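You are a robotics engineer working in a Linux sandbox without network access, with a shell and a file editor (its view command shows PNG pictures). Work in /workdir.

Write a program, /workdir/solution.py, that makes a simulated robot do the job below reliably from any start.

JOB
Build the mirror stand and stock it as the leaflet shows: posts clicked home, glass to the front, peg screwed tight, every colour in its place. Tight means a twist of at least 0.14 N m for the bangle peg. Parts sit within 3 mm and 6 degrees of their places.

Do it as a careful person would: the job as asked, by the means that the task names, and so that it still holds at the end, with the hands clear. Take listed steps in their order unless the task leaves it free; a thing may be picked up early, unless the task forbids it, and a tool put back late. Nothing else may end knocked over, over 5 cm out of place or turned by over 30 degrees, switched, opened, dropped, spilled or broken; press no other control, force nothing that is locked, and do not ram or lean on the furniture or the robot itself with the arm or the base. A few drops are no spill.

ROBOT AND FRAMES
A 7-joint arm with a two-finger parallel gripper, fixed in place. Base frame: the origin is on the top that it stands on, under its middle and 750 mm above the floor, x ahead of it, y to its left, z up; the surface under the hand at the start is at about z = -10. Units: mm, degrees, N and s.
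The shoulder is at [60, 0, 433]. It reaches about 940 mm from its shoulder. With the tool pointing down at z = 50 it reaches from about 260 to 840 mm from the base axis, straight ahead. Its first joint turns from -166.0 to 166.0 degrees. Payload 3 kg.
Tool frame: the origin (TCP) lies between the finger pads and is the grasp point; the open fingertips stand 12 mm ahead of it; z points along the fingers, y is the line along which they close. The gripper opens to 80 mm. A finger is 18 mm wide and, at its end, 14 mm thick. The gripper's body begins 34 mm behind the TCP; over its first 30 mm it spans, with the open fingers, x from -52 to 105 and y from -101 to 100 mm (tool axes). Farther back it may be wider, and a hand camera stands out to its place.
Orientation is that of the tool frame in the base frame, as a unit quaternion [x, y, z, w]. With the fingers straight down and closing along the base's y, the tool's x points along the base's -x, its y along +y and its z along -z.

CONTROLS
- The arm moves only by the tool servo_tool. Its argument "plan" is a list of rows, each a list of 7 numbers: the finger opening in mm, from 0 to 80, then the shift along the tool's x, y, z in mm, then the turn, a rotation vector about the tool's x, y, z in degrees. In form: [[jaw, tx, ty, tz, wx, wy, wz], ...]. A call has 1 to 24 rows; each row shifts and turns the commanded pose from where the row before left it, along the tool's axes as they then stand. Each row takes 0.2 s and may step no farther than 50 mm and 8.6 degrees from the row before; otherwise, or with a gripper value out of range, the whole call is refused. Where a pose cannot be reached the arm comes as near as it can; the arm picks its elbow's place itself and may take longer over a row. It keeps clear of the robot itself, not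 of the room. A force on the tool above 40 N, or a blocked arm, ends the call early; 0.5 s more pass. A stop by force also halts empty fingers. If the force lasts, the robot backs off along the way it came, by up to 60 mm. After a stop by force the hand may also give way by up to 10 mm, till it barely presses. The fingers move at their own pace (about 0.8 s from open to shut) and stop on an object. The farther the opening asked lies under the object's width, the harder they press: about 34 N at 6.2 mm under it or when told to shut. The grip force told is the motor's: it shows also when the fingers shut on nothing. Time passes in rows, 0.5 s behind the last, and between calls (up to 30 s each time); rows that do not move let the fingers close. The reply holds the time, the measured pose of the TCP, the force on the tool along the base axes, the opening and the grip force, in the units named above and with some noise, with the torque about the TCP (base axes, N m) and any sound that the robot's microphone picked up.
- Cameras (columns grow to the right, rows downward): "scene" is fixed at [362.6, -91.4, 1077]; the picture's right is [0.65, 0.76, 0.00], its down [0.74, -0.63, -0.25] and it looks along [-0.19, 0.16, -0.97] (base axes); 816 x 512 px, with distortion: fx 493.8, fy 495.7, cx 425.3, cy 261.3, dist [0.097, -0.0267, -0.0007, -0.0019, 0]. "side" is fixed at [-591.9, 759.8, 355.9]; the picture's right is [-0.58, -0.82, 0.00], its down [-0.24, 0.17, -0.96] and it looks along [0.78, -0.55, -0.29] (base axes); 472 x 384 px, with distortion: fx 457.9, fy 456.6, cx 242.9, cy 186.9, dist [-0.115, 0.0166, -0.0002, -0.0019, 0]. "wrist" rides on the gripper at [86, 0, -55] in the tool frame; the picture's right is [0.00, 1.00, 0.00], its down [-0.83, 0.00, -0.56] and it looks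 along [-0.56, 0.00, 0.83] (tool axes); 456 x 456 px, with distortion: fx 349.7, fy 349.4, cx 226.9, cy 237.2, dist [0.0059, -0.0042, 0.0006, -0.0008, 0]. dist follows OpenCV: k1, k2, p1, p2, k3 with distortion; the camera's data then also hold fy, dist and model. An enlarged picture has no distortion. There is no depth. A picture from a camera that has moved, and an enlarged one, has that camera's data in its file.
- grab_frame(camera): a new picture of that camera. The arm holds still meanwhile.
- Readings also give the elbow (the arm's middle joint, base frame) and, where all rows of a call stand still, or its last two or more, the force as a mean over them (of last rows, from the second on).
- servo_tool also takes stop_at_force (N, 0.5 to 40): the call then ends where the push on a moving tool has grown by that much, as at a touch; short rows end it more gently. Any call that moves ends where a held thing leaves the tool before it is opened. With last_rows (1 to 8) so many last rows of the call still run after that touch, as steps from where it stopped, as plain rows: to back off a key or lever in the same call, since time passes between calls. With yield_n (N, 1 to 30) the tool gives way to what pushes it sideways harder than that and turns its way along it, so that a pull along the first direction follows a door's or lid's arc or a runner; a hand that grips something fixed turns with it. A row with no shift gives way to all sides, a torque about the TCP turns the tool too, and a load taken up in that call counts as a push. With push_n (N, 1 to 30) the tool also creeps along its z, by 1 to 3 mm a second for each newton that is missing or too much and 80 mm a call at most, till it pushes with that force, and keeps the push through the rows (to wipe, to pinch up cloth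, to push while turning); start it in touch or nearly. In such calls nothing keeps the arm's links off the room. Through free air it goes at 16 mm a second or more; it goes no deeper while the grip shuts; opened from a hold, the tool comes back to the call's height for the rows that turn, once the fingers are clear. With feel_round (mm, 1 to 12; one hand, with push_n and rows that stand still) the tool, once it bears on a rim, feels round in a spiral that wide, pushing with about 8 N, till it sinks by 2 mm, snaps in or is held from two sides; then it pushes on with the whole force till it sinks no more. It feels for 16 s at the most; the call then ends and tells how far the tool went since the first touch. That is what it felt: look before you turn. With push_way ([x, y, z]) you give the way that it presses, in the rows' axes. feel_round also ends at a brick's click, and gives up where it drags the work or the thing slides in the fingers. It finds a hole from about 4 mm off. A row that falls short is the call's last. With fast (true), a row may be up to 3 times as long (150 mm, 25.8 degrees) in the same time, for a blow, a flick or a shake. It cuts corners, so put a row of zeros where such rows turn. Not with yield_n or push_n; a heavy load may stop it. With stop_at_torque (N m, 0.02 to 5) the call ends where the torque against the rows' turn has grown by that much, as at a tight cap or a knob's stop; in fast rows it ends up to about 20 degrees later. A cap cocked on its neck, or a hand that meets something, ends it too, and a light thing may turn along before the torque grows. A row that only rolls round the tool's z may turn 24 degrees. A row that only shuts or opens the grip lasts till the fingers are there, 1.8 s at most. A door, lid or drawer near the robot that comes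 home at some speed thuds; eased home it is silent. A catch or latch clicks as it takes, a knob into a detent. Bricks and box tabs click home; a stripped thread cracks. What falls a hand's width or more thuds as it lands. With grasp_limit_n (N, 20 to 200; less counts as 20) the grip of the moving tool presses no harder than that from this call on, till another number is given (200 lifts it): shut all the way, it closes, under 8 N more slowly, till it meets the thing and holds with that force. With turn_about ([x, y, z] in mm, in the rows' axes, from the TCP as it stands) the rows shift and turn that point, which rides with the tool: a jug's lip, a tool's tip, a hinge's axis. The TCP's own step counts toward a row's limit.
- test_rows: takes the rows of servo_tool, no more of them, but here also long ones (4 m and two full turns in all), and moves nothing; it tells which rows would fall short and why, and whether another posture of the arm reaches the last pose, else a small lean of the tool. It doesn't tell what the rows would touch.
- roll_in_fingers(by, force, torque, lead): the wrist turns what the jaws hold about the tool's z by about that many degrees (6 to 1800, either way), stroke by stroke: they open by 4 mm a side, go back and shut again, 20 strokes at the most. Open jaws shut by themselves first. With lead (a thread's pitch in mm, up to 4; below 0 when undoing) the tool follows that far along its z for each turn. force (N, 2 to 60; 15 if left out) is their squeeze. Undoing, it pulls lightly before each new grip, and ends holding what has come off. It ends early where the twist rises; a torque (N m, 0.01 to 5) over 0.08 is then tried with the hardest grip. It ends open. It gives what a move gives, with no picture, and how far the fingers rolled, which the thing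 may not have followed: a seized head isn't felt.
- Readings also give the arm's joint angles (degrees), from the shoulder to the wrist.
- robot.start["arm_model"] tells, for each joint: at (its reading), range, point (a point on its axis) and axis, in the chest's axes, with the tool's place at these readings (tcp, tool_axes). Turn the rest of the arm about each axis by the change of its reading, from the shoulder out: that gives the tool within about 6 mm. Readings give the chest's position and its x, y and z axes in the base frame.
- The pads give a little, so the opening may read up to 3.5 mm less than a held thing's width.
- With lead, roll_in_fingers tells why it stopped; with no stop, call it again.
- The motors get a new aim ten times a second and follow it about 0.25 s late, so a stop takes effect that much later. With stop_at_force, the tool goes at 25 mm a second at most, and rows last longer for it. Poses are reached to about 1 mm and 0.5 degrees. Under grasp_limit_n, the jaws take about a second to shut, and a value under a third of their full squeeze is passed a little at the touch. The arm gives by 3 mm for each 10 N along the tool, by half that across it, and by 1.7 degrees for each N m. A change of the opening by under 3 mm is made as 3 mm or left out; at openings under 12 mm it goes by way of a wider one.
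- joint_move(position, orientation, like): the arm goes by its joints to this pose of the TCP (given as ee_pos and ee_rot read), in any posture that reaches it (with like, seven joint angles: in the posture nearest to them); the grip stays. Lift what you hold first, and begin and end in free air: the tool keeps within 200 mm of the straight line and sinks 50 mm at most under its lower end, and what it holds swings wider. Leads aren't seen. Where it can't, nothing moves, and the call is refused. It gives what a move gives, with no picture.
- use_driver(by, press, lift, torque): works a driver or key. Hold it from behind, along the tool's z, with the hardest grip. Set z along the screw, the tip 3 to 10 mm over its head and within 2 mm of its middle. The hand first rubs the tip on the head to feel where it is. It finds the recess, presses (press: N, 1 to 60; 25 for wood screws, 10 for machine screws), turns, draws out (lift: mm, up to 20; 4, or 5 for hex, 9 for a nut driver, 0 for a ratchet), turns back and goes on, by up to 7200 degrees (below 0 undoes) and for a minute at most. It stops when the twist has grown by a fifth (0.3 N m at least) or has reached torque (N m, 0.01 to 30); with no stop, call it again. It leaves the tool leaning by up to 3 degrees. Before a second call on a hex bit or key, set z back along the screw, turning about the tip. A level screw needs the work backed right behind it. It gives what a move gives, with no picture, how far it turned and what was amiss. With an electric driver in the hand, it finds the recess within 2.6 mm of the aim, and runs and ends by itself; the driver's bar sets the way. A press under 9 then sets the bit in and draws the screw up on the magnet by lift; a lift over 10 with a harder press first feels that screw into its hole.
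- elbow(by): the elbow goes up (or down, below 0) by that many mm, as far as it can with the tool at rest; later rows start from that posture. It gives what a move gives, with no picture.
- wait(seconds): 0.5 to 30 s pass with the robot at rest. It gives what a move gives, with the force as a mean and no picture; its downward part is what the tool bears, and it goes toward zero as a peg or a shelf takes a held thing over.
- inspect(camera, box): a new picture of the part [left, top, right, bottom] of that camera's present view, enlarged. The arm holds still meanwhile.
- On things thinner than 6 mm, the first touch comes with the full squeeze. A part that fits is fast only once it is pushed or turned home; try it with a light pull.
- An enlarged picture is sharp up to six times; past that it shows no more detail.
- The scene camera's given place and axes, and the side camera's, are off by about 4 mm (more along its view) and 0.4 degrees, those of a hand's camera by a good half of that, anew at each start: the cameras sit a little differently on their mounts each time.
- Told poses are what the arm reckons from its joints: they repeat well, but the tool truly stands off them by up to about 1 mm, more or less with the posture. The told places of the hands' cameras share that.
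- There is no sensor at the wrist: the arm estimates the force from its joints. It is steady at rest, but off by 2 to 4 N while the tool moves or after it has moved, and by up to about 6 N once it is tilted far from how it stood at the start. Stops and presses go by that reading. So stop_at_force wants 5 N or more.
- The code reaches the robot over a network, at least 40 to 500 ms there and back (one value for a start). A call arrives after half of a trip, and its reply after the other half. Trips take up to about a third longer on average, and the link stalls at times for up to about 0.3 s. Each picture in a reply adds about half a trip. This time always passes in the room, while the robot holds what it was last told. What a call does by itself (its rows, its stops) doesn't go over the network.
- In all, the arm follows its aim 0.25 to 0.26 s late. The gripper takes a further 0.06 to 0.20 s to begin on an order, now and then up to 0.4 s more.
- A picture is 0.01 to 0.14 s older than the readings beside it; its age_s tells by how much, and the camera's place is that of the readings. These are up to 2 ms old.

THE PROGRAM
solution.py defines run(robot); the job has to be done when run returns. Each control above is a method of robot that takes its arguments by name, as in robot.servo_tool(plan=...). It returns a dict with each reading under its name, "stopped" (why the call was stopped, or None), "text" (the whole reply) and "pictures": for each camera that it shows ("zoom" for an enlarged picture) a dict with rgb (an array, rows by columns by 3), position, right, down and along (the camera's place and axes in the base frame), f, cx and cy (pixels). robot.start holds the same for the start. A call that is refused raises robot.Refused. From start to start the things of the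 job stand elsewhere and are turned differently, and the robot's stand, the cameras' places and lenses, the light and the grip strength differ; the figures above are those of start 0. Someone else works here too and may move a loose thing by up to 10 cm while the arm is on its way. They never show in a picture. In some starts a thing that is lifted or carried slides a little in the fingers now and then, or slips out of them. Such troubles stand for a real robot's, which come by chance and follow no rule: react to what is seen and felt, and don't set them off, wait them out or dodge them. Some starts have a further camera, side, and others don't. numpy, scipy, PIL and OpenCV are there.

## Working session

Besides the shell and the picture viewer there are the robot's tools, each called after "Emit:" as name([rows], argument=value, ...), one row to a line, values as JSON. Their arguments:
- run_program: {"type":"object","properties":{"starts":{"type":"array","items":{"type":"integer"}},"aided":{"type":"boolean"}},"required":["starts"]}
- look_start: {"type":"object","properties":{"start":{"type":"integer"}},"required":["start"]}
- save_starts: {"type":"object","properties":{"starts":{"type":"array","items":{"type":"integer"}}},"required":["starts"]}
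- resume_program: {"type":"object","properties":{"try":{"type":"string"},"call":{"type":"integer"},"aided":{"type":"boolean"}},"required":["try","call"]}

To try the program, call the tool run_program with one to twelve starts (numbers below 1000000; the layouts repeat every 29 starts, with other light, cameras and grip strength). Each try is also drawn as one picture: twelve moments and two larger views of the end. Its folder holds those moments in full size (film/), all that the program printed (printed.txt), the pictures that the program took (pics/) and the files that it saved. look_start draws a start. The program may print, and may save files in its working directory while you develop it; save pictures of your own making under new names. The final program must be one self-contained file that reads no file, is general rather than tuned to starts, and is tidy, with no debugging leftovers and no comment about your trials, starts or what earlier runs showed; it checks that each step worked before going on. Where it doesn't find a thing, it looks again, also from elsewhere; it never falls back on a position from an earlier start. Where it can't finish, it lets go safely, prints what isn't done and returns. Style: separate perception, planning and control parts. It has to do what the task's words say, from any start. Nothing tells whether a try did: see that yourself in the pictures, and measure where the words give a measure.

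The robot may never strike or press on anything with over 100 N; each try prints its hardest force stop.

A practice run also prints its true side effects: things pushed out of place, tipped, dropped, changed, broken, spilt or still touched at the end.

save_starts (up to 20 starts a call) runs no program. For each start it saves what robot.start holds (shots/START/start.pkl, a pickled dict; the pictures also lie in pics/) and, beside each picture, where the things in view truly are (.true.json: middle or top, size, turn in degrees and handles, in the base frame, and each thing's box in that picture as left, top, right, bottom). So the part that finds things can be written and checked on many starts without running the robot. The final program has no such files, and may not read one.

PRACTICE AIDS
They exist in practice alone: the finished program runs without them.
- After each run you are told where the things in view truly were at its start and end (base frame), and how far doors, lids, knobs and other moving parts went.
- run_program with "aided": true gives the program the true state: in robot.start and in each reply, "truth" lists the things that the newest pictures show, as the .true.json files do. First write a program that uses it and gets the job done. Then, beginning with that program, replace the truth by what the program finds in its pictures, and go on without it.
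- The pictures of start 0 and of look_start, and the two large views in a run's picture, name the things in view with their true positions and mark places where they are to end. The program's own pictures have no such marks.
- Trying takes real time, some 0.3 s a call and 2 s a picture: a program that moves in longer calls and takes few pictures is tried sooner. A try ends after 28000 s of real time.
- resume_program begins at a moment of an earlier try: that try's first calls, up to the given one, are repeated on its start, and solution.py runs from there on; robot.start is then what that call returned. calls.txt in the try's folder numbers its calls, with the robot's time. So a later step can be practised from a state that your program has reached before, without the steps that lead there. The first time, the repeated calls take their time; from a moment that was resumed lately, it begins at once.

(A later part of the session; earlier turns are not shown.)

```bash
cd /workdir && cat dev/parts/30_view.py dev/parts/32_layout.py
```

```text
# ==================================================================== perception


class View:
    """An enlarged (hence undistorted) picture and the pose of its camera."""

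    def __init__(self, picture, joints=None):
        axes = np.column_stack([picture[k] for k in ("right", "down", "along")])
        u, _, vt = np.linalg.svd(axes)
        self.told = np.eye(4)
        self.told[:3, :3], self.told[:3, 3] = u @ vt, picture["position"]
        self.T, self.joints, self.tool = self.told, joints, None
        self.f, self.centre = picture["f"], np.array([picture["cx"], picture["cy"]])
        self.rgb = np.asarray(picture["rgb"], np.float32)
        self.size = np.array(self.rgb.shape[1::-1])
        self.log = np.log(cv2.GaussianBlur(self.rgb, (0, 0), 0.9) + 12)
        self.blinds = Boxes()  # the robot's own parts in this picture
        self._edge_maps = {}

    @property
    def eye(self):
        return self.T[:3, 3]

    def in_frame(self, frame):
        """The same picture, with places reckoned in another frame."""
        view = copy.copy(self)
        view.T, view.blinds = inv(frame) @ self.T, self.blinds.at(inv(frame))
        return view

    def pixels(self, in_camera):
        return self.centre + self.f * in_camera[..., :2] / np.maximum(in_camera[..., 2:], 1.0)

    def project(self, points):
        return self.pixels(apply(inv(self.T), points))

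    def inside(self, uv, margin=2.0):
        return ((uv >= margin) & (uv <= self.size - 1 - margin)).all(-1)

    def sees(self, points, blinds=Boxes()):
        return self.inside(self.project(points)) & ~(blinds + self.blinds).hide(points, self.eye)

    def edge_map(self, radius):
        """For eight directions, how clear an edge lies within a radius of each pixel."""
        radius = int(round(radius))
        if radius not in self._edge_maps:
            gx, gy = (cv2.Sobel(self.log, -1, *order) / 8 for order in ((1, 0), (0, 1)))
            xx, yy, xy = (gx * gx).sum(2), (gy * gy).sum(2), (gx * gy).sum(2)
            direction, clear = np.arctan2(2 * xy, xx - yy) / 2, (xx + yy) / (xx + yy + 0.04 ** 2)
            disc = cv2.getStructuringElement(cv2.MORPH_ELLIPSE, (2 * radius + 1,) * 2)
            maps = [cv2.dilate(clear * np.cos(direction - k * np.pi / 8) ** 8, disc) for k in range(8)]
            self._edge_maps[radius] = np.stack([cv2.GaussianBlur(m, (0, 0), 0.3 + radius / 2) for m in maps])
        return self._edge_maps[radius]

    def on_level(self, uv, z):
        """Where the rays of some pixels meet a level plane."""
        xy = (np.asarray(uv, float) - self.centre) / self.f
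        ray = np.concatenate([xy, np.ones_like(xy[..., :1])], -1) @ self.T[:3, :3].T
        return self.eye + ray * (z - self.eye[2]) / np.minimum(ray[..., 2:], -1e-3)


def sample(image, uv):
    """Bilinear samples of an image at an array of pixel places."""
    flat = uv.reshape(-1, 2).astype(np.float32)
    width = 1024
    grid = np.pad(flat, ((0, -len(flat) % width), (0, 0))).reshape(-1, width, 2)
    values = cv2.remap(image, grid, None, cv2.INTER_LINEAR, borderMode=cv2.BORDER_REPLICATE)
    return values.reshape(grid.shape[0] * width, -1)[:len(flat)].reshape(uv.shape[:-1] + image.shape[2:])


class Trace:
    """The picture edges that lie near a shape's visible edges in one view."""

    STEPS = 41
    CLEAR = 0.03  # step in log brightness per pixel that makes a clear edge

    def __init__(self, view, shape, in_camera, reach, blinds):
        self.view = view
        rows = shape.visible(inv(in_camera)[:3, 3])
        p = apply(in_camera, rows[:, :3])
        keep = view.inside(view.pixels(p)) & (p[:, 2] > 20)
        keep[keep] = ~(blinds + view.blinds).hide(apply(view.T, p[keep]), view.eye)
        self.share = keep.mean() if len(keep) else 0.0
        rows, p = rows[keep], p[keep]
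        self.points, self.uv = rows[:, :3], view.pixels(p)
        self.scale = view.f / p[:, 2]
        tangent = view.pixels(p + rows[:, 3:6] @ in_camera[:3, :3].T) - self.uv
        self.length = np.minimum(norm(tangent) / self.scale, 1)
        tangent = unit(tangent)
        self.normal = tangent[:, ::-1] * (1, -1)
        self.weight = self.length / np.sqrt(1 + (tangent @ tangent.T) ** 8 @ self.length / 6)  # rare directions count more
        self.offset = self.strength = np.zeros((0, 1))
        if len(p):
            self._find_edges(tangent, np.maximum(reach * self.scale, 4.0))

    def _find_edges(self, tangent, reach):
        offset = reach[:, None] * np.linspace(-1, 1, self.STEPS)
        spacing = offset[:, 1:2] - offset[:, :1]
        half = np.maximum(0.7, spacing / 2)[..., None] * self.normal[:, None]
        line = self.uv[:, None] + offset[..., None] * self.normal[:, None]
        line = line + np.array([-1.5, 0, 1.5])[:, None, None, None] * tangent[:, None]
        step = norm((sample(self.view.log, line + half) - sample(self.view.log, line - half)).mean(0)) / 1.4
        left, mid, right = step[:, :-2], step[:, 1:-1], step[:, 2:]
        peak = (mid >= left) & (mid > right)
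        shift = np.clip(0.5 * (right - left) / np.maximum(2 * mid - left - right, 1e-9), -0.5, 0.5)
        self.offset = offset[:, 1:-1] + shift * spacing
        self.strength = np.where(peak, mid, 0)

    def moved(self, in_camera):
        """How far each sample moves across its edge, in pixels, for another pose."""
        return ((self.view.pixels(apply(in_camera, self.points)) - self.uv) * self.normal).sum(1)

    def match(self, moved, tolerance):
        """For each sample the way to its likeliest edge, in pixels, and the trust in that edge."""
        way = self.offset - moved[:, None]
        near = np.exp(-0.5 * (way / np.maximum(tolerance * self.scale, 1.0)[:, None]) ** 2)
        best = np.arange(len(way)), (np.minimum(self.strength, 8 * self.CLEAR) ** 0.7 * near).argmax(1)
        strength = self.strength[best]
        return way[best], near[best] * strength ** 2 / (strength ** 2 + self.CLEAR ** 2)


class Fit:
    """Adjusts the numbers x till the shapes' edges lie on the pictures' edges.

    scene(x) lists (view, shape, the shape's pose in that camera); spread is how
    far each number is expected to lie from zero, reach how far off an edge may be.
    """

    def __init__(self, scene, spread, reach=4.0, blinds=Boxes(), finest=0.4):
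        spread = np.asarray(spread, float)
        self.x = np.zeros(len(spread))
        tolerance = reach / 2
        while True:
            self.traces = [Trace(*item, 2.5 * tolerance, blinds) for item in scene(self.x)]
            self._settle(scene, spread, tolerance)
            if tolerance <= finest:
                break
            tolerance = max(finest, tolerance * 0.6)
        trust = [t.match(m, finest)[1] for t, m in zip(self.traces, self._moved(scene, self.x))]
        self.trust, weight = np.concatenate(trust), np.concatenate([t.weight for t in self.traces])
        self.score = self.trust @ weight / (weight.sum() + 1)
        self.share = max(t.share for t in self.traces)

    def _moved(self, scene, x):
        return [t.moved(item[2]) for t, item in zip(self.traces, scene(x))]

    def _settle(self, scene, spread, tolerance):
        scale = np.concatenate([t.scale for t in self.traces])
        length = np.concatenate([t.length for t in self.traces])
        noise = np.hypot(1.0, scale * tolerance)
        h = 0.01
        J = np.column_stack([np.concatenate(self._moved(scene, self.x + d)) / h for d in np.eye(len(spread)) * h])
        for _ in range(4):
            matches = [t.match(m, tolerance) for t, m in zip(self.traces, self._moved(scene, self.x))]
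            way, trust = (np.concatenate(part) for part in zip(*matches))
            JW = J.T * (trust * length / noise ** 2)
            self.covariance = np.linalg.inv(JW @ J + np.diag(spread ** -2.0))
            self.x = self.x + self.covariance @ (JW @ way - self.x / spread ** 2)


def refine(views, shape, T, spread, reach=3.0, blinds=Boxes(), finest=0.4, about=None):
    """The pose near T at which a shape fits the views, and that fit.

    spread gives the expected error along the base axes and about them, at a point or the shape's middle.
    """
    middle = pose(*(apply(T, shape.edges.points.mean(0)) if about is None else about))
    local, cameras = inv(middle) @ T, [inv(view.T) @ middle for view in views]

    def scene(x):
        moved = twist(x) @ local
        return [(view, shape, camera @ moved) for view, camera in zip(views, cameras)]

    fit = Fit(scene, np.maximum(spread, 1e-3), reach, blinds, finest)
    return middle @ twist(fit.x) @ local, fit


def disc_grid(radius, step):
    line = np.arange(-(radius // step), radius // step + 1) * step
    grid = np.array([(x, y, 0.0) for x in line for y in line])
    return grid[norm(grid) <= radius]


def sweep(views, shape, poses, radius, step, blinds=Boxes(), most=90):
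    """Slides a shape level about each pose; gives the best edge score and place for each, best first."""
    shifts, found = disc_grid(radius, step), []
    for T in poses:
        total, weight = np.zeros(len(shifts)), np.zeros(len(shifts))
        for view in views:
            rows = shape.visible(apply(inv(T), view.eye))
            rows = rows[np.linspace(0, len(rows) - 1, min(most, len(rows))).astype(int)]
            points = apply(T, rows[:, :3])
            shown = ~(blinds + view.blinds).hide(points, view.eye)
            scale = view.f / norm(points.mean(0) - view.eye)
            along = view.project(points + rows[:, 3:6] @ T[:3, :3].T) - view.project(points)
            direction = np.rint(np.arctan2(along[:, 1], along[:, 0]) * 8 / np.pi + 4).astype(int) % 8
            length = norm(along) / max(norm(along).sum(), 1e-6)
            uv = view.pixels(apply(inv(view.T), points) + (shifts @ view.T[:3, :3])[:, None])
            counts = view.inside(uv) * shown * length
            u, v = np.moveaxis(np.clip(uv + 0.5, 0, view.size - 1).astype(int), 2, 0)
            total += (view.edge_map(min(0.5 * step * scale, 20))[direction, v, u] * counts).sum(1)
            weight += counts.sum(1)
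        score = total / (weight + 0.15)
        found.append((score.max(), shifted(T, shifts[score.argmax()])))
    return sorted(found, key=lambda item: -item[0])


def spun(T, angles, about=(0, 0, 0)):
    """The pose turned about the upright through one of its points, by each angle."""
    pivot = pose(*apply(T, about))
    return [pivot @ pose(yaw=a) @ inv(pivot) @ T for a in angles]


def best_fit(views, shape, guesses, spread, reach, blinds=Boxes(), finest=0.4):
    """The best score and pose that any of the guesses can be refined to."""
    fits = [refine(views, shape, T, spread, reach, blinds, finest) for _, T in guesses]
    return max(((fit.score, T) for T, fit in fits), key=lambda item: item[0])


class Calibration:
    """How the wrist camera sits on its mount, and by how much the joints are off their readings."""

    SPREAD = np.array([2.5] * 3 + [0.3] * 3 + [0.12] * 7)

    def __init__(self, x=np.zeros(13)):
        self.camera, self.bias = CAMERA @ twist(x[:6]), x[6:]

    def correction(self, joints):
        told, true = arm_frames([joints, joints + self.bias])[:, 7]
        return true @ inv(told)

    def place(self, view):
        view.tool = self.correction(view.joints) @ view.told @ inv(CAMERA)
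        view.T = view.tool @ self.camera


def calibrate(board_views, finger_views, rough):
    """The calibration and the board's pose that explain views of the board and of the open fingers."""
    boards, fingers = [], []
    guesses = [raised(T, dz) for T in spun(rough, np.arange(-4.5, 5, 1.5)) for dz in (-12, -6, 0, 6, 12)]
    for view in board_views:
        score, T = best_fit([view], BOARD, sweep([view], BOARD, guesses, 36, 4)[:3], (4, 4, 4, 1, 1, 2), 7, finest=0.3)
        log('board view', score)
        if score > 0.6:
            boards.append((view, view.project(apply(T, BOARD.edges.points[::20]))))
    for view in finger_views:
        view = view.in_frame(view.T)
        near = sweep([view], FINGER_MARKS, [raised(inv(CAMERA), dz) for dz in range(-8, 9, 2)], 9, 0.5)
        score, T = best_fit([view], FINGER_MARKS, near[:3], (1, 1, 2, 0.3, 0.3, 0.3), 1, finest=0.15)
        log('finger view', score)
        if score > 0.55:
            fingers.append((view, view.project(apply(T, FINGER_MARKS.edges.points[::8]))))
    if len(boards) < 4 or len(fingers) < 2:
        return None, rough

    def misses(x):
        trial, board, off = Calibration(x[:13]), rough @ pose(*x[13:]), [x[:13] / Calibration.SPREAD]
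        for view, uv in boards:
            trial.place(view)
            off.append((view.project(apply(board, BOARD.edges.points[::20])) - uv)[view.inside(uv)].ravel() / 1.5)
        for view, uv in fingers:
            marks = apply(inv(trial.camera), FINGER_MARKS.edges.points[::8])
            off.append((view.pixels(marks) - uv)[view.inside(uv)].ravel() / 4)
        return np.concatenate(off)

    x = optimize.least_squares(misses, np.zeros(17)).x
    log('calibration', x, np.sqrt((misses(x) ** 2).mean()))
    return Calibration(x[:13]), rough @ pose(*x[13:])


def fit_in_hand(view, kind, held):
    """A held part's pose in the tool's frame and how well it shows there; it may have slid between the pads."""
    pads = turn(x=-90)  # the frame in which the pads are level
    views = [view.in_frame(view.tool @ pads)]
    T = inv(pads) @ held
    best, fit = refine(views, kind.shape, T, (0.7, 0.5, 0.3, 0.4, 0.4, 0.7), 3.0, about=(0, 0, 0))
    score = fit.score
    guesses = sweep(views, kind.shape, [pose(yaw=a) @ T for a in np.arange(-24, 25, 1.5)], 15, 1.5)
    for _, guess in guesses[:3]:
        slid_to, fit = refine(views, kind.shape, guess, (2, 2, 0.3, 0.4, 0.4, 2), 3.0, about=(0, 0, 0))
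        if fit.score > score + 0.06:
            best, score = slid_to, fit.score - 0.05
    return pads @ best, score


def fit_board(views, world, blinds, about, radius=15.0, angle=3.0):
    """The board's pose and how well it shows there; it is light and may have slid on the table."""
    shape = world.assembly()
    best, fit = refine(views, shape, world.board, (0.8, 0.8, 0, 0, 0, 0.2), 2.5, blinds, about=about)
    score, step = fit.score, 2 + radius / 30
    guesses = sweep(views, shape, spun(world.board, np.arange(-angle, angle + 0.1, step / 2.5)), radius, step, blinds, 200)
    for _, guess in guesses[:3]:
        slid_to, fit = refine(views, shape, guess, (3, 3, 0, 0, 0, 1), 1.5 * step, blinds, about=about)
        if fit.score > score + 0.06:
            best, score = slid_to, fit.score - 0.05
    return best, score


def log_colour(rgb):
    """Log brightness, log of red over green and log of green over blue."""
    log = np.log(rgb + 4.0)
    return np.stack([log.mean(-1), log[..., 0] - log[..., 1], log[..., 1] - log[..., 2]], -1)


def ramp(value, zero, one):
    return np.clip((value - zero) / (one - zero), 0, 1)


class TableMap:
    """The colours of the table top as the scene camera sees them, to find the board and the trays."""

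    CELL = 5.0
    CORNER = np.array([-600.0, -1100.0])

    def __init__(self):
        self.grid = self.CORNER + self.CELL * np.dstack(np.meshgrid(np.arange(350), np.arange(440)))
        self.walnut = self.bamboo = np.zeros(self.grid.shape[:2], np.float32)

    def add(self, view):
        uv = view.project(np.dstack([self.grid, np.full(self.grid.shape[:2], 8.0)]))
        seen = view.inside(uv)
        colour = log_colour(sample(cv2.GaussianBlur(view.rgb, (0, 0), 1.2), uv))
        light, red, yellow = np.moveaxis(colour - np.median(colour[seen], 0), 2, 0)
        seen = seen * ramp(light, -1.6, -1.2)
        walnut = seen * ramp(red, 0.15, 0.25) * ramp(yellow, 0.0, 0.1) * ramp(yellow - red, 0.1, 0.02)
        bamboo = seen * ramp(red, 0.08, 0.15) * ramp(yellow, 0.2, 0.3) * ramp(yellow - red, 0.02, 0.1)
        self.walnut = np.maximum(self.walnut, walnut).astype(np.float32)
        self.bamboo = np.maximum(self.bamboo, bamboo).astype(np.float32)

    def _rectangle(self, likeness, half, yaws, near=None):
        """The pose of the rectangle that the colour fills best, and how well it does."""
        cells = self.CELL * np.dstack(np.meshgrid(np.arange(-44, 45), np.arange(-44, 45)))
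        best = (-np.inf, None)
        for yaw in yaws:
            outside = (abs(cells @ pose(yaw=yaw)[:2, :2]) - half).max(2)
            body = ramp(outside, 2.5, -2.5)
            kernel = (body - (1 - body) * (outside < 15)) / body.sum()
            score = cv2.filter2D(likeness, -1, kernel.astype(np.float32), borderType=cv2.BORDER_CONSTANT)
            if near is not None:
                score[norm(self.grid - near[:2]) > 200] = -1
            at = np.unravel_index(score.argmax(), score.shape)
            if score[at] > best[0]:
                best = (score[at], pose(*self.grid[at], 0, yaw))
        return best

    def layout(self):
        """The rough poses of the board and the two trays, and how well the worst of them shows."""
        shown, board = self._rectangle(self.walnut, (170, 75), np.arange(0, 180, 2.0))
        if apply(inv(board), (0, 0, 0))[1] > 0:  # its front faces the robot
            board = board @ pose(yaw=180)
        poses = [raised(board, BOARD_THICKNESS - 5)]
        for side in (-1, 1):
            score, tray = self._rectangle(self.bamboo, TRAY_HALF, yaw_of(board) + np.arange(-40, 41, 2.0),
                                          apply(board, (side * 330, 0, 0)))
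            poses.append(raised(tray, TRAY_FLOOR - 5))
            shown = min(shown, score / 0.8)
        return poses, shown
```

```bash
cd /workdir && cat dev/parts/50_plan.py dev/parts/52_plan2.py
```

```text
# ====================================================================== planning

SHOULDER = np.array([60.0, 0.0, 433.0])
ARM_LINKS = ((0, 0, 0), (0, -90, 0), (0, 90, 316), (82.5, 90, 0), (-82.5, -90, 384), (0, 90, 0), (88, 90, 0))
JOINT_SIGN = np.array([1, 1, 1, -1, 1, -1, 1.0])
JOINT_ZERO = np.array([0, 0, 0, 0, 0, 180, 0.0])
JOINT_RANGE = np.array([(-164, 164), (-99, 99), (-164, 164), (6, 174), (-164, 164), (-33, 179), (-209, 119.0)])
STRAIGHT_ELBOW = 27.0
ARM_BALLS = np.array([  # link, place on it, radius
    (1, 0, -150, 0, 62), (1, 0, 0, 70, 60), (0, 0, -70, 0, 60), (2, 0, 0, -80, 60), (2, 82, 55, 0, 56),
    (3, 0, 0, 55, 56), (3, -82, 80, 0, 58), (4, 0, 0, -220, 58), (4, 0, 50, -170, 45), (4, 0, 85, -110, 35),
    (4, 0, 90, -55, 38), (4, 0, 82, 0, 50), (4, 0, 35, 0, 50), (4, 0, -8, 0, 52), (5, 45, 0, 0, 48),
    (5, 88, 40, 0, 50), (5, 88, -15, 0, 50)], float)
FOREARM = slice(7, None)


def arm_frames(q):
    """The frames of the seven links and of the tool, for rows of joint angles."""
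    angle = np.radians(np.atleast_2d(q) * JOINT_SIGN + JOINT_ZERO)
    T, frames = pose(*SHOULDER), []
    spin = np.tile(np.eye(4), (len(angle), 1, 1))
    for (a, alpha, d), c, s in zip(ARM_LINKS, np.cos(angle).T, np.sin(angle).T):
        spin[:, 0, 0], spin[:, 0, 1], spin[:, 1, 0], spin[:, 1, 1], spin[:, 2, 3] = c, -s, s, c, d
        T = T @ (pose(a) @ turn(x=alpha)) @ spin
        frames.append(T)
    return np.stack(frames + [T @ pose(0, 0, 207, 180)], 1)


def solve_joints(targets, seeds, steps=14):
    """Joint angles near the seeds that reach the tool poses; NaN where none are found."""
    q = np.array(np.broadcast_to(seeds, (len(targets), 7)), float)
    lost = np.isnan(q).any(1)
    q[lost] = JOINT_RANGE.mean(1)
    low, high = JOINT_RANGE[:, 0] + 0.5, JOINT_RANGE[:, 1] - 0.5
    low[3] = STRAIGHT_ELBOW + 8
    free = np.ones_like(q)
    for _ in range(steps):
        F = arm_frames(q)
        twist_left = Rotation.from_matrix(targets[:, :3, :3] @ F[:, 7, :3, :3].transpose(0, 2, 1)).as_rotvec()
        error = np.hstack([targets[:, :3, 3] - F[:, 7, :3, 3], 250 * twist_left])
        if norm(error).max() < 0.1:
            break
        axes = F[:, :7, :3, 2] * JOINT_SIGN[:, None]
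        Jt = np.concatenate([np.cross(axes, F[:, 7:, :3, 3] - F[:, :7, :3, 3]), 250 * axes], 2)
        W = Jt * free[..., None]
        dq = np.degrees(W @ np.linalg.solve(Jt.transpose(0, 2, 1) @ W + 60 * np.eye(6), error[..., None]))[..., 0]
        wanted = q + dq / np.maximum(abs(dq).max(1, keepdims=True) / 25, 1)
        q = np.clip(wanted, low, high)
        free = np.where(q == wanted, 1.0, 0.01)
    q[lost | (norm(error) > 0.5)] = np.nan
    return q


def all_postures(targets):
    """Postures for each tool pose, found by putting the wrist at many places round the tool's axis."""
    z = targets[:, None, :3, 2]
    back = SHOULDER - targets[:, None, :3, 3] + 207 * z
    outward = -unit(back - z * (back * z).sum(2, keepdims=True))
    angle = np.radians(np.tile(np.arange(-120, 121, 5.0), 2))[:, None]
    x6 = outward * np.cos(angle) + np.cross(z, outward) * np.sin(angle)
    R6 = np.stack(np.broadcast_arrays(x6, -z, np.cross(z, x6)), 3)
    vx, vy, vz = np.moveaxis(((back + 88 * x6)[:, :, None] @ R6)[:, :, 0], 2, 0)  # the shoulder, from the wrist
    x7 = (-targets[:, None, None, :3, 0] @ R6)[:, :, 0]
    upper, fore = np.hypot(316, 82.5), np.hypot(384, 82.5)
    with np.errstate(invalid="ignore"):
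        bend = np.arccos((vx ** 2 + vy ** 2 + vz ** 2 - upper ** 2 - fore ** 2) / (2 * upper * fore))
        q4 = -bend - np.arctan2(82.5, 316) - np.arctan2(82.5, 384)
        along = -384 - 316 * np.cos(q4) + 82.5 * np.sin(q4)
        q6 = np.arctan2(vx, vy) + np.repeat((1, -1), len(angle) // 2) * np.arccos(along / np.hypot(vx, vy))
    q5 = np.arctan2(vz, vx * np.cos(q6) - vy * np.sin(q6))
    wrist = Rotation.from_euler("YZY", np.nan_to_num(np.stack([-q4, q5, -q6], 2)).reshape(-1, 3)).as_matrix()
    R3 = R6 @ (wrist @ turn(x=90)[:3, :3]).transpose(0, 2, 1).reshape(R6.shape)
    q = np.concatenate([np.stack([np.arctan2(s * R3[..., 1, 2], s * R3[..., 0, 2]),
                                  s * np.arccos(np.clip(R3[..., 2, 2], -1, 1)),
                                  np.arctan2(s * R3[..., 2, 1], -s * R3[..., 2, 0]),
                                  q4, q5, q6, np.arctan2(x7[..., 2], x7[..., 0])], 2) for s in (1, -1)], 1)
    middle = JOINT_RANGE.mean(1)
    return middle + wrap((np.degrees(q) - JOINT_ZERO) * JOINT_SIGN - middle)


def posture_cost(q):
    """Grows as joints near their ends, the arm stretches or the elbow swings out."""
    room = np.minimum(q - JOINT_RANGE[:, 0], JOINT_RANGE[:, 1] - q)
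    cost = (ramp(room, np.array([25, 20, 25, 8, 25, 20, 30]), 0) ** 2).sum(-1) * 2.5
    cost += 3 * ramp(q[..., 3] - STRAIGHT_ELBOW, 40, 5) ** 2 + (q[..., 2] / 90) ** 2 + (q[..., 4] / 150) ** 2
    return np.where((room > (3, 3, 3, 0.4, 3, 3, 5)).all(-1), cost, np.inf)


def arm_clearance(q, obstacles):
    """The least gap of the arm's links to the obstacles; gaps within the robot, which it minds itself, count fourfold."""
    q = np.atleast_2d(q)
    F = arm_frames(np.nan_to_num(q))
    links = F[:, ARM_BALLS[:, 0].astype(int)]
    balls = (links[..., :3, :3] @ ARM_BALLS[:, 1:4, None])[..., 0] + links[..., :3, 3]

    def gap(boxes, which):
        return (boxes.distance(balls[:, which].reshape(-1, 3)).reshape(len(q), -1) - ARM_BALLS[which, 4]).min(1)

    own = np.min([gap(STAND, slice(None)), gap(TRUNK, FOREARM), box_clearance(PALM, F[:, 7], STAND + TRUNK, 15.0)], 0)
    least = np.minimum(4 * own, gap(obstacles, FOREARM))
    return np.where(np.isnan(q).any(1), -1.0, least)


def postures(targets, obstacles, least_gap=6.0):
    """The best posture for each tool pose, and its cost (infinite where there is none)."""
    options = all_postures(np.asarray(targets).reshape(-1, 4, 4))
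    plain = posture_cost(options)
    order = plain.argsort(1)
    rows = np.arange(len(options))
    best, cost = np.full((len(rows), 7), np.nan), np.full(len(rows), np.inf)
    for rank in (0, 1, 2, 3, 5, 7, 10, 14, 19):
        k = np.flatnonzero(plain[rows, order[:, rank]] + 0.1 < cost)
        if not len(k):
            break
        q = options[k, order[k, rank]]
        gap = arm_clearance(q, obstacles)
        trial = np.where(gap > least_gap, plain[k, order[k, rank]] + 2 * ramp(gap, 45, least_gap) ** 2, np.inf)
        better = trial < cost[k]
        best[k[better]], cost[k[better]] = q[better], trial[better]
    return best, cost


HOVER = 12.0  # height over a seat's entry at which a part is clear of it
BACK = 60.0  # the hand comes and goes this far in a straight line


class Station:
    """A grasp on a part at some place: the tool's pose, posture and opening, and where the empty hand is clear."""

    def __init__(self, grasp, tool, height, opening, way, q, cost):
        self.grasp, self.tool, self.height, self.opening, self.q, self.cost = grasp, tool, height, opening, q, cost
        self.clear = shifted(tool, way * BACK)


def slid(poses, by):
    poses = np.array(poses)
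    poses[..., :3, 3] += by
    return poses


def swept_clearance(moving, poses, by, fixed, enough=3.0):
    stops = np.concatenate([slid(poses, by * t) for t in (0.12, 0.3, 0.52, 0.76, 1)])
    return box_clearance(moving, stops, fixed, enough).reshape(5, -1).min(0)


def finger_room(tools, width, seat, taking, own, others, fixtures):
    """For each tool pose the best height over the seat and finger opening, with a cost."""
    best = np.tile([np.inf, 0, 0], (len(tools), 1))
    spares = (9, 6, 4, 2.8) if taking else (5, 2.8)
    openings = [min(80, max(14, width + 2 * spare)) for spare in spares]
    fit = [box_clearance(finger_boxes(opening), tools, own, 2.0) > 0.2 for opening in openings]
    for height in np.unique(np.append(np.arange(0, seat.sink, 2.0), seat.sink)):
        at = slid(tools, UP * height)
        palm = np.zeros(len(at))
        hopeful = best[:, 0] > height / 12 + 0.15
        palm[hopeful] = box_clearance(PALM, at[hopeful], others, 12.0)
        for spare, opening, fits in zip(spares, openings, fit):
            cost = 1.5 * ramp(palm, 12, 2) ** 2 + height / 12 + (6 / spare ** 2 if taking else 0.3 / spare)
            k = np.flatnonzero((palm > 2) & fits & (cost < best[:, 0]))
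            fingers = finger_boxes(opening, width)
            gap, fixed = (box_clearance(fingers, at[k], boxes, 5.0) for boxes in (others, fixtures))
            cost = cost[k] + 0.8 * ramp(gap, 4, 0.5) ** 2 + ramp(fixed - gap, 0, 3)
            better = (gap > 0.5) & (cost < best[k, 0])
            best[k[better]] = np.column_stack([cost[better], np.tile((height, opening), (better.sum(), 1))])
    return best.T


def free_ways(tools, hand, own, others):
    """For each tool pose a direction in which the hand gets clear; NaN where there is none."""
    ways = np.full((len(tools), 3), np.nan)
    for up in (0, 1, 100, -0.3):
        k = np.flatnonzero(np.isnan(ways[:, 0]))
        way = unit(up * UP - tools[k, :3, 2])
        free = ((swept_clearance(hand, tools[k], way * BACK, others) > 0.5)
                & (swept_clearance(hand, tools[k], way * BACK, own) > -0.5))
        ways[k[free]] = way[free]
    return ways


def stations(world, part, seat, options, taking):
    """The grasps with which a part can be taken from a seat, or let go there."""
    obstacles = world.obstacles(part)
    others = (obstacles + STAND).within(seat.T[:3, 3], 400)
    own = part.kind.shape.boxes.at(seat.T)
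    found = []
    for width in {g.width for g in options}:
        group = np.array([g for g in options if g.width == width])
        tools = np.array([seat.T @ g.T for g in group])
        k = (tools[:, 2, 2] < 0.15) & (abs(tools[:, 2, 1]) < 0.4)
        group, tools = group[k], tools[k]
        costs, heights, openings = finger_room(tools, width, seat, taking, own, others, world.fixtures() + STAND)
        for opening in np.unique(openings[np.isfinite(costs)]):
            k = np.flatnonzero(np.isfinite(costs) & (openings == opening))
            at, rise = slid(tools[k], UP * heights[k, None]), UP * (seat.entry + HOVER - heights[k, None])
            ways = free_ways(at, PALM + finger_boxes(opening), own, others)
            free = ~np.isnan(ways[:, 0]) & (swept_clearance(PALM + finger_boxes(width), at, rise, others) > 0.5)
            if free.any():
                k, at, rise, ways = k[free], at[free], rise[free], ways[free]
                q, extra = postures_through(at, (ways * BACK, rise), obstacles)
                extra += costs[k] + 3 * abs(at[:, 2, 1]) + [g.cost / 2 for g in group[k]]
                found += [Station(*row) for row in zip(group[k], at, heights[k], openings[k], ways, q, extra)
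                          if np.isfinite(row[-1])]
    return found


def postures_through(tools, shifts, obstacles):
    """Postures at the tool poses from which the arm can also go by each of the shifts, and their costs."""
    ends = [tools] + [slid(tools, by) for by in shifts]
    best, cost = np.full((len(tools), 7), np.nan), np.full(len(tools), np.inf)
    k = np.arange(len(tools))
    for first in ends:
        seed, least = postures(first[k], obstacles)
        k, seed, least = k[np.isfinite(least)], seed[np.isfinite(least)], least[np.isfinite(least)]
        if len(k):
            qs = [solve_joints(end[k], seed) for end in ends]
            trial = np.max([least] + [np.where(arm_clearance(q, obstacles) > 5, posture_cost(q), np.inf) for q in qs], 0)
            better = trial < cost[k]
            best[k[better]], cost[k[better]] = qs[0][better], trial[better]
            k = k[trial > least + 1]
        if not len(k):
            break
    return best, cost


def cheapest_pair(takes, gives):
    cheapest = {s.grasp.family: s for s in sorted(gives, key=lambda s: -s.cost)}
    pairs = [(a.cost + cheapest[a.grasp.family].cost, a, cheapest[a.grasp.family])
             for a in takes if a.grasp.family in cheapest]
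    return min(pairs, key=lambda pair: pair[0], default=(np.inf, None, None))


def related(kind, found):
    families = {s.grasp.family for s in found}
    return [g for g in kind.grasps if g.family in families]


def present_seat(part, T):
    """The seat that a part at T has to be lifted out of."""
    return Seat(T, part.kind.stand if T[2, 2] > 0.9 else 0.0)


def free_places(world, part, attitudes):
    """Seats on the table, tray or board where a part has room, handiest first."""
    places = [world.parts_tray @ pose(x, y) for x in (-70, 0, 70) for y in (-48, 0, 48)]
    places += [world.board @ pose(x, y, -BOARD_THICKNESS) for x in range(-550, 551, 100) for y in (-125, -215, -305)]
    places += [world.board @ pose(x, y) for x, y in ((-50, 12), (10, 12), (135, 20), (-140, 48), (0, 30))]
    places = np.array([T @ A for T in places for A in attitudes])
    room = box_clearance(part.kind.shape.boxes, slid(places, 12 * UP), world.obstacles(part) + STAND)
    level = box_clearance(part.kind.shape.boxes.grown(1.0), slid(places, 3.5 * UP), world.fixtures())
    places = sorted(places[(room > 9) & (level > 0) & world.over_table(places[:, :3, 3])],
                    key=lambda T: abs(norm(T[:2, 3] - SHOULDER[:2]) - 430) + 0.3 * norm(T[:3, 3] - part.middle))
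    return [Seat(T, 0.0, 1.0) for T in places]


def resting_places(world, part):
    """Seats where a part can be stood upright in order to take it anew."""
    if part.name in BRUSH_STANDS:
        seats = [Seat(world.stock_tray @ pose(*xy), BRUSH_STAND_HEIGHT, 14.0) for xy in BRUSH_STANDS.values()]
        taken = [p.T[:3, 3] for p in world.parts.values() if p is not part and p.T is not None]
        return [seat for seat in seats if norm(np.array(taken) - seat.T[:3, 3]).min() > 15]
    if part.kind.stand:
        return []
    return free_places(world, part, [pose(yaw=a) for a in ((0,) if part.kind.round else (0, 45, 90, 135))])[:12]


DETOUR = 5.0  # the cost of setting a part down on its way


def plan_transfer(world, part, T, seat, gives):
    """How to take a part at T, and where to let go: at its seat, or first upright at a resting place."""
    kind = part.kind
    takes = stations(world, part, present_seat(part, T), kind.grasps, True)
    best = (*cheapest_pair(takes, gives), seat)
    if takes and gives:
        least = DETOUR + min(s.cost for s in takes) + min(s.cost for s in gives)
        for rest in resting_places(world, part) if best[0] > least + 1.5 else ():
            cost, take, give = cheapest_pair(takes, stations(world, part, rest, related(kind, takes), False))
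            if cost + DETOUR < best[0]:
                cost += DETOUR + cheapest_pair(stations(world, part, rest, related(kind, gives), True), gives)[0]
                best = min(best, (cost, take, give, rest), key=lambda plan: plan[0])
            if best[0] < least + 2.5:
                break
    return best, takes


def roll_range(tool, q, obstacles):
    """How far the hand is free to roll back and forth about its axis."""
    hand, limits = PALM + finger_boxes(56), []
    for angles in np.outer((-1, 1), np.arange(0, 121, 5.0)):
        free = box_clearance(hand, [tool @ pose(yaw=a) for a in angles], obstacles + STAND, 8.0) > 6
        free &= (q[6] + angles > JOINT_RANGE[6, 0] + 5) & (q[6] + angles < JOINT_RANGE[6, 1] - 5)
        limits.append(angles[max(np.cumprod(free).sum() - 1, 0)])
    return limits


def screwing_stations(world, part, seat):
    """The stations at which the hand stands along the thread and has room for its strokes."""
    found = stations(world, part, seat, [g for g in part.kind.grasps if g.lean < 1], False)
    obstacles = world.obstacles(part).within(seat.T[:3, 3], 300)
    for station in found:
        station.cost += 100 / max(np.ptp(roll_range(station.tool, station.q, obstacles)), 1)
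    return found


def plan_move(world, part, seat):
    """The next move that brings a part toward its seat: (cost, station to take, station to give, seat)."""
    gives = screwing_stations(world, part, seat) if part.kind is PEG else stations(world, part, seat, part.kind.grasps, False)
    best, takes = plan_transfer(world, part, part.T, seat, gives)
    if takes and gives and best[0] > 3 * DETOUR and part.T[2, 2] < 0.5:
        lying = shifted(part.T, -part.middle)
        lying = raised(lying, -part.kind.shape.edges.at(lying).points[:, 2].min())
        for rest in free_places(world, part, [pose(yaw=a) @ lying for a in range(0, 360, 60)])[:18]:
            cost, take, give = cheapest_pair(takes, stations(world, part, rest, related(part.kind, takes), False))
            if cost + DETOUR < best[0]:
                cost += DETOUR + plan_transfer(world, part, rest.T, seat, gives)[0][0]
                if cost < best[0]:
                    return cost, take, give, rest
    return best


ROOMY = 18.0  # the gap kept on the way from place to place
ABOVE_LOOSE_THINGS = 140.0  # and the height over the table


def joint_line(a, b, step=3.0):
    return np.linspace(a, b, 2 + int(abs(b - a).max() / step))


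def exits(q, gaps):
    """Paths that lead from a posture up into free air, each with a cost; the plainest ones come first."""
    tool = arm_frames(q)[0, 7]
    out = unit((tool[:3, 3] - SHOULDER) * (1, 1, 0))
    side, back = np.cross(UP, out), -tool[:3, 2]
    least = min(4.0, gaps(q)[0] - 0.7)
    lengths = np.append([7, 14], np.arange(25.0, 330, 20))
    ways = [UP, UP + back, UP + 0.4 * out, UP - out, UP + side, UP - side, back, UP + out, UP - 3 * out,
            UP + 3 * side, UP - 3 * side, UP + 3 * out]
    for n, (lean, way) in enumerate(itertools.product((0, 0.15, -0.15), ways)):
        tools = np.array([turn(*side * lean * d) @ tool for d in lengths])
        tools[:, :3, 3] = tool[:3, 3] + unit(way) * lengths[:, None]
        path = np.vstack([q, solve_joints(tools, q)])
        gap = gaps(path)
        reached = np.cumprod((gap > least) & (abs(np.diff(path, axis=0, prepend=q[None])).max(1) < 30))
        found = [(lengths[k - 1] + 10 * n, path[:k + 1]) for k in (4, 6, 8, 11, 14, 18) if reached[k] and gap[k] > ROOMY]
        if n == 0 and gap[0] > ROOMY:
            found.insert(0, (0.0, path[:1]))
        for cost, path in found[::-2]:
            heading = yaw_of(shifted(arm_frames(path[-1])[0, 7], -SHOULDER), 3)
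            high = np.array([np.clip(heading, -150, 110), -12, 0, 128, 0, 64, path[-1, 6]])
            onward = joint_line(path[-1], high)
            if gaps(onward).min() > ROOMY:
                found.append((cost + 400, np.vstack([path, onward])))
        yield found


def plan_path(world, start, goal, load):
    """Joint angles from one posture to another that keep the arm and its load clear of everything."""
    obstacles = world.obstacles()
    corners = load.corners()

    def gaps(path):
        tools = arm_frames(np.nan_to_num(path))[:, 7]
        return np.minimum(box_clearance(load, tools, obstacles + STAND + TRUNK), arm_clearance(path, obstacles))

    def passable(path):
        tools = arm_frames(path)[:, 7]
        if norm(apply(tools[0], corners) - apply(tools[-1], corners)).max() < 40 and len(path) < 8:
            gap = gaps(path)
            return gap.min() > min(10, gap[0] - 1, gap[-1] - 1)
        lowest = (tools[:, 2, :3] @ corners.T + tools[:, 2, 3:]).min()
        return lowest > world.table + ABOVE_LOOSE_THINGS and gaps(path[::4]).min() > ROOMY and gaps(path).min() > ROOMY

    if passable(joint_line(start, goal)):
        return joint_line(start, goal)
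    ups, downs = [], []
    for new_ups, new_downs in zip(exits(start, gaps), exits(goal, gaps)):
        pairs = [*itertools.product(new_ups, downs + new_downs), *itertools.product(ups, new_downs)]
        for (_, up), (_, down) in sorted(pairs, key=lambda pair: pair[0][0] + pair[1][0]):
            across = joint_line(up[-1], down[-1])
            if passable(across):
                return np.vstack([up, across, down[::-1]])
        ups, downs = ups + new_ups, downs + new_downs
    return None


def plan_view(world, now, points, distance, earlier=(), slant=20.0, load=Boxes(), ignore=()):
    """A posture from which the wrist camera sees the points, unlike the earlier camera poses."""
    target = points.mean(0)
    obstacles = world.obstacles()
    options = [(tilt, d, pose(*target, yaw) @ DOWN @ turn(y=34 - tilt) @ CAMERA @ pose(z=-d))
               for yaw in range(0, 360, 20) for tilt in (-15, 0, 15, 30, 42) for d in distance * np.array([1, 1.3])]
    cameras = np.array([C for _, _, C in options])
    cameras[:, :3, 3] = target - cameras[:, :3, 2] * np.array([d for _, d, _ in options])[:, None]
    tools = cameras @ inv(CAMERA)
    q, cost = postures(tools, obstacles, 25.0)
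    cost[box_clearance(PALM + finger_boxes(80) + load, tools, obstacles + STAND, 40.0) < 35] = np.inf
    cost += [abs(tilt - slant) / 25 + 3 * (d / distance - 1) for tilt, d, _ in options]
    blinds = world.obstacles(*ignore).grown(-1.0) + STAND + TRUNK
    for k in np.flatnonzero(np.isfinite(cost)):
        cost[k] += 5 * blinds.hide(points, cameras[k, :3, 3]).mean() + abs(q[k] - now).max() / 150
        cost[k] += sum(3 * ramp(norm(rotvec(inv(C) @ cameras[k])), 80, 0)
                       + 2 * ramp(angle_between(C[:3, 2], cameras[k, :3, 2]), 30, 0) for C in earlier)
    return q[cost.argmin()] if np.isfinite(cost.min()) else None
```

```bash
cd /workdir && sed -n 24,66p dev/parts/20_kit.py; cat dev/parts/60_control.py dev/parts/62_eyes.py
```

```text
        boxes = sum((Boxes.drum(*drum) for drum in drums), Boxes())
        return cls(Edges.lathe(profile, step, soft), boxes, profile)


# The board's frame lies in the middle of its top: x to the right, y to the back.
BOARD_THICKNESS = 21.0
MORTISES = ((-88, 55), (88, 55))
STUD = (125, -25)
STUD_HEIGHT, STUD_COLLAR, STUD_PITCH, STUD_TURNS = 13.0, 1.5, 1.15, 3
HOLDER_POCKET = (-135, -22)
RACK_POCKET = (-32, -35)
WELLS = {"teal nail polish": (62, -48), "yellow nail polish": (62, 0)}
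POCKET_DEPTH = 12.0
SOCKETS = {"red lipstick": -49.5, "pink lipstick": -16.5, "orange lipstick": 16.5, "purple lipstick": 49.5}
SOCKET_DEPTH = 24.0
BRUSH_HOLES = {"black powder brush": 20, "white blusher brush": -20}
BRUSH_HOLE_DEPTH = 40.0
TENON, POST_TOP, PIN_TOP = 12.0, 138.0, 148.0
CHAMFER = 0.7

# A tray's frame lies in the middle of its floor, turned about like the board's.
TRAY_HALF = (115, 135)
TRAY_FLOOR, TRAY_RIM = 6.0, 4.0
POST_STANDS = ((0, -5), (-60, -5))
MIRROR_STAND = (0, 95)
RAIL_STAND = (0, -90, 8)
BRUSH_STANDS = {"black powder brush": (-75, 90), "white blusher brush": (-20, 90)}
POST_STAND_HEIGHT, MIRROR_STAND_HEIGHT, BRUSH_STAND_HEIGHT = 24.0, 32.0, 32.0

# The leaflet's frame lies in the middle of its lower edge, z up along the sheet.
LEAFLET_PLACE = pose(0, 172, -BOARD_THICKNESS) @ turn(x=-30)  # about, in the board's frame
LEAFLET_SIZE = (420, 297)


def board_shape():
    edges = Edges.rectangle(170, 75, 0, trim=14, step=6)
    holes = Edges.rectangle(68.3, 18.35, 0, hole=True).at(pose(*RACK_POCKET))
    holes += Edges.rectangle(18.35, 40.3, 0, hole=True).at(pose(*HOLDER_POCKET))
    for xy in MORTISES:
        holes += Edges.rectangle(6.15, 9.15, 0, hole=True, step=1.5).at(pose(*xy))
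    for xy in WELLS.values():
        holes += Edges.circle(14.3, 0, step=2.5).at(pose(*xy))
    boxes = Boxes.spans((-170, 170, -75, 75, -BOARD_THICKNESS, 0)) + Boxes.drum(4, 0, STUD_HEIGHT, *STUD)


# ======================================================================= control


class Setback(Exception):
    """A step did not work out; the job may try it again."""


class Arm:
    """The robot's controls in terms of poses, with its latest readings."""

    def __init__(self, robot):
        self.robot, self.reading = robot, robot.start
        self.lenses = robot.start["pictures"]
        self.jaw = 80.0
        self.calibration = Calibration()
        self.sounds = ""
        self.aim = self.told  # the commanded pose, from which the rows go on

    def call(self, control, **arguments):
        try:
            reply = getattr(self.robot, control)(**arguments)
        except self.robot.Refused as refusal:
            raise Setback(f"{control} was refused: {refusal}") from refusal
        if "ee_pos" in reply:
            self.reading = reply
        self.sounds += str(reply.get("heard", ""))
        return reply

    @property
    def told(self):
        T = pose(*self.reading["ee_pos"])
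        T[:3, :3] = Rotation.from_quat(self.reading["ee_rot"]).as_matrix()
        return T

    @property
    def tool(self):
        return self.calibration.correction(self.joints) @ self.told

    @property
    def joints(self):
        return np.array(self.reading["joint angles"], float)

    @property
    def width(self):
        return self.reading["grip_width"]

    @property
    def force(self):
        return np.array(self.reading.get("mean force", self.reading["force"]), float)

    def move(self, *poses, step=40.0, **options):
        """Moves the tool in straight lines; tells whether something stopped it."""
        points = [self.aim]
        for goal in inv(self.calibration.correction(self.joints)) @ np.array(poses):
            n = 1 + int(max(np.divide(apart(points[-1], goal), (step, 8.0))))
            points += [blend(points[-1], goal, k / n) for k in range(1, n + 1)]
        for k in range(0, len(points) - 1, 24):
            part = points[k:k + 25]
            steps = [inv(a) @ b for a, b in zip(part, part[1:])]
            plan = [[float(v) for v in (self.jaw, *S[:3, 3], *rotvec(S))] for S in steps]
            stopped = self.call("servo_tool", plan=plan, **options)["stopped"]
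            self.aim = part[-1]
            if stopped and "measured" in stopped:
                self.aim = self.told
            elif stopped:
                passed = [blend(a, b, t) for a, b in zip(part, part[1:]) for t in np.linspace(0, 1, 200 // len(steps))]
                self.aim = min(passed, key=lambda T: np.hypot(*apart(T, self.told)))
            if stopped:
                return True
            if norm(self.force) < 10 and max(np.divide(apart(self.aim, self.told), (3.0, 1.2))) > 1:
                log('offset', self.told[:3, 3] - self.aim[:3, 3], rotvec(inv(self.aim) @ self.told), self.reading['text'][-150:])
                self.aim = self.told
        return False

    def nudge(self, by, **options):
        return self.move(shifted(self.calibration.correction(self.joints) @ self.aim, by), **options)

    def set_jaw(self, opening, **options):
        self.jaw = float(opening)
        self.call("servo_tool", plan=[[self.jaw, 0, 0, 0, 0, 0, 0]] * 3, **options)

    def take_posture(self, q):
        T = arm_frames(q)[0, 7]
        reply = self.call("joint_move", position=T[:3, 3].tolist(),
                          orientation=Rotation.from_matrix(T[:3, :3]).as_quat().tolist(), like=q.tolist())
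        self.aim = self.told
        return reply["stopped"]

    def follow(self, path):
        """Leads the tool along a joint path, and brings the elbow back to it where it strays."""
        tools = arm_frames(path)[:, 7]
        marks = [0]
        for k in range(1, len(path) - 1):
            D = inv(tools[marks[-1]]) @ tools[k + 1]
            if norm(D[:3, 3]) > 44 or norm(rotvec(D)) > 8:
                marks.append(k)
        marks = marks[1:] + [len(path) - 1]
        for part in np.array_split(marks, 1 + len(marks) // 20):
            if self.move(*tools[part], step=48.0):
                raise Setback("the arm was stopped on its way")
            off = inv(tools[part[-1]]) @ self.tool
            astray = norm(off[:3, 3]) > 8 or norm(rotvec(off)) > 3
            if (astray or abs(self.joints - path[part[-1]]).max() > 25) and self.take_posture(path[part[-1]]):
                raise Setback("the arm was stopped on its way")

    def look(self, points, margin=8.0):
        """An enlarged wrist picture of some points and a margin round them."""
        lens = self.lenses["wrist"]
        size = lens["rgb"].shape[0]
        p = apply(inv(self.tool @ self.calibration.camera), points)
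        depth = np.maximum(p[:, 2:], 20)
        uv, pad = (lens["cx"], lens["cy"]) + lens["f"] * p[:, :2] / depth, lens["f"] * margin / depth
        low, high = np.clip((uv - pad).min(0), 0, size), np.clip((uv + pad).max(0), 0, size)
        side = int(np.clip((high - low).max(), size / 5, size))
        left, top = (int(v) for v in np.clip((low + high - side) / 2, 0, size - side))
        reply = self.call("inspect", camera="wrist", box=[left, top, left + side, top + side])
        view = View(reply["pictures"]["zoom"], self.joints)
        self.calibration.place(view)
        view.blinds = finger_boxes(self.width).grown(0.5).at(view.tool) + STAND + TRUNK
        return view

    def overview(self):
        """The scene camera's whole view."""
        height, width = self.lenses["scene"]["rgb"].shape[:2]
        return View(self.call("inspect", camera="scene", box=[0, 0, width, height])["pictures"]["zoom"])


class Scout:
    """Moves the arm about in free air and keeps the world up to date with what the cameras show."""

    def __init__(self, arm, world):
        self.arm, self.world = arm, world
        self.load = Boxes()  # what the hand holds, in the tool's frame
        self.views = []

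    def travel(self, q):
        hand = PALM + finger_boxes(max(self.arm.jaw, self.arm.width))
        path = plan_path(self.world, self.arm.joints, q, hand + self.load)
        if path is None:
            keep('nopath', world=self.world, a=self.arm.joints, b=q, load=hand + self.load)
            raise Setback("there is no free way for the arm")
        self.arm.follow(path)

    def look_round(self, points, distance, count, margin, slant=25.0, ignore=()):
        """Pictures of some points from several sides."""
        views = []
        for _ in range(count):
            q = plan_view(self.world, self.arm.joints, points, distance, [v.T for v in views], slant, self.load, ignore)
            if q is not None:
                self.travel(q)
                views.append(self.arm.look(points, margin))
        if not views:
            raise Setback("there is no place to look from")
        return views

    def find_layout(self):
        """Finds board and trays in the scene camera, with the arm held up to one side and the other."""
        arm, world = self.arm, self.world
        arm.move(raised(arm.tool, max(0.0, 400 - arm.tool[2, 3])))
        table = TableMap()
        side = np.sign(arm.tool[1, 3]) or 1
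        for k, heading in enumerate((95, -95, 0, -45, 45)):
            arm.take_posture(np.array([side * heading, -25, 0, 140, 0, 65, 0.0]))
            table.add(arm.overview())
            if k:
                (world.board, world.parts_tray, world.stock_tray), shown = table.layout()
                world.leaflet = world.board @ LEAFLET_PLACE
                if shown > 0.45:
                    return
        raise Setback("the board and the trays are not to be seen")

    def measure_board(self):
        """Finds the board exactly, and calibrates the arm and its camera on it."""
        arm, world = self.arm, self.world
        points = apply(world.board, [(x, y, 0) for x in (-170, 0, 170) for y in (-75, 0, 75)])
        for distance in (300, 360):
            views = self.look_round(points, distance, 6, 25)
            fingers = [arm.look(apply(arm.tool, [(0, side * 45, 2)]), 24) for side in (-1, 1)]
            for view in fingers:
                view.blinds = Boxes()
            keep('calibration', views=views, fingers=fingers, board=world.board)
            calibration, world.board = calibrate(views, fingers, world.board)
            if calibration is not None:
                break
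        else:
            raise Setback("the board does not show clearly")
        arm.calibration = calibration
        for view in views:
            calibration.place(view)
        log('board', world.board[:3, 3], yaw_of(world.board))
        world.leaflet = world.board @ LEAFLET_PLACE
        for tray in (world.parts_tray, world.stock_tray):
            tray[2, 3] = world.table + TRAY_FLOOR
        return views

    def measure_tray(self, tray, shape):
        points = apply(tray, [(x, y, 30) for x in (-110, 0, 110) for y in (-130, 0, 130)])
        views = self.look_round(points, 400, 3, 150, 20)
        self.views += views
        guess = sweep(views, shape, spun(tray, np.arange(-12, 13, 1.5)), 66, 6)[0][1]
        tray, fit = refine(views, shape, guess, (5, 5, 0, 0, 0, 2), 8, finest=0.8)
        log('tray', fit.score, tray[:3, 3], yaw_of(tray))
        return tray

    def survey(self):
        world = self.world
        self.find_layout()
        self.views = self.measure_board()
        world.stock_tray = self.measure_tray(world.stock_tray, STOCK_TRAY)
        world.parts_tray = self.measure_tray(world.parts_tray, PARTS_TRAY)
        self.find_parts()

    def track_board(self, points, blinds=Boxes()):
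        """Brings the board's pose up to date by a look from where the hand is; tells whether it showed."""
        world = self.world
        view = self.arm.look(points, 70)
        blinds = (blinds + world.loose_on_board() + self.load.at(view.tool)).grown(1.0)
        board, score = fit_board([view], world, blinds, points.mean(0))
        log('board', score, board[:3, 3] - world.board[:3, 3], yaw_of(inv(world.board) @ board))
        keep('seat', view=view, T=board, T0=world.board, blinds=blinds, shape=world.assembly())
        if score > 0.45:
            world.move_board(board)
        return score > 0.45

    def check(self, part, seat=None):
        """Looks at a part from where the hand is; gives its pose, or None if it is not there.

        A part that stands free may be off sideways, and one in a seat may sit too high.
        """
        view = self.arm.look(part.kind.shape.boxes.at(part.T).corners())
        blinds = self.world.obstacles(part).grown(-0.5)
        starts, spread = disc_grid(4.5, 3), (2, 2, 0.3, 0.2, 0.2, 2)
        if seat is not None:
            starts, spread = np.outer(np.arange(0, min(seat.entry, 30) + 1, 3), UP), (0.4, 0.4, 1.5, 1, 1, 1.5)
        fits = [refine([view], part.kind.shape, shifted(part.T, by), spread, 3.0, blinds, 0.35, part.T[:3, 3])
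                for by in starts]
        T, fit = max(fits, key=lambda item: item[1].score - apart(item[0], part.T)[0] / 100)
        log('check', part.name, fit.score, fit.share, T[:3, 3] - part.T[:3, 3], rotvec(T @ inv(part.T)))
        keep('check', view=view, name=part.name, T=T, T0=part.T, blinds=blinds)
        return T if fit.score > 0.3 else None
```

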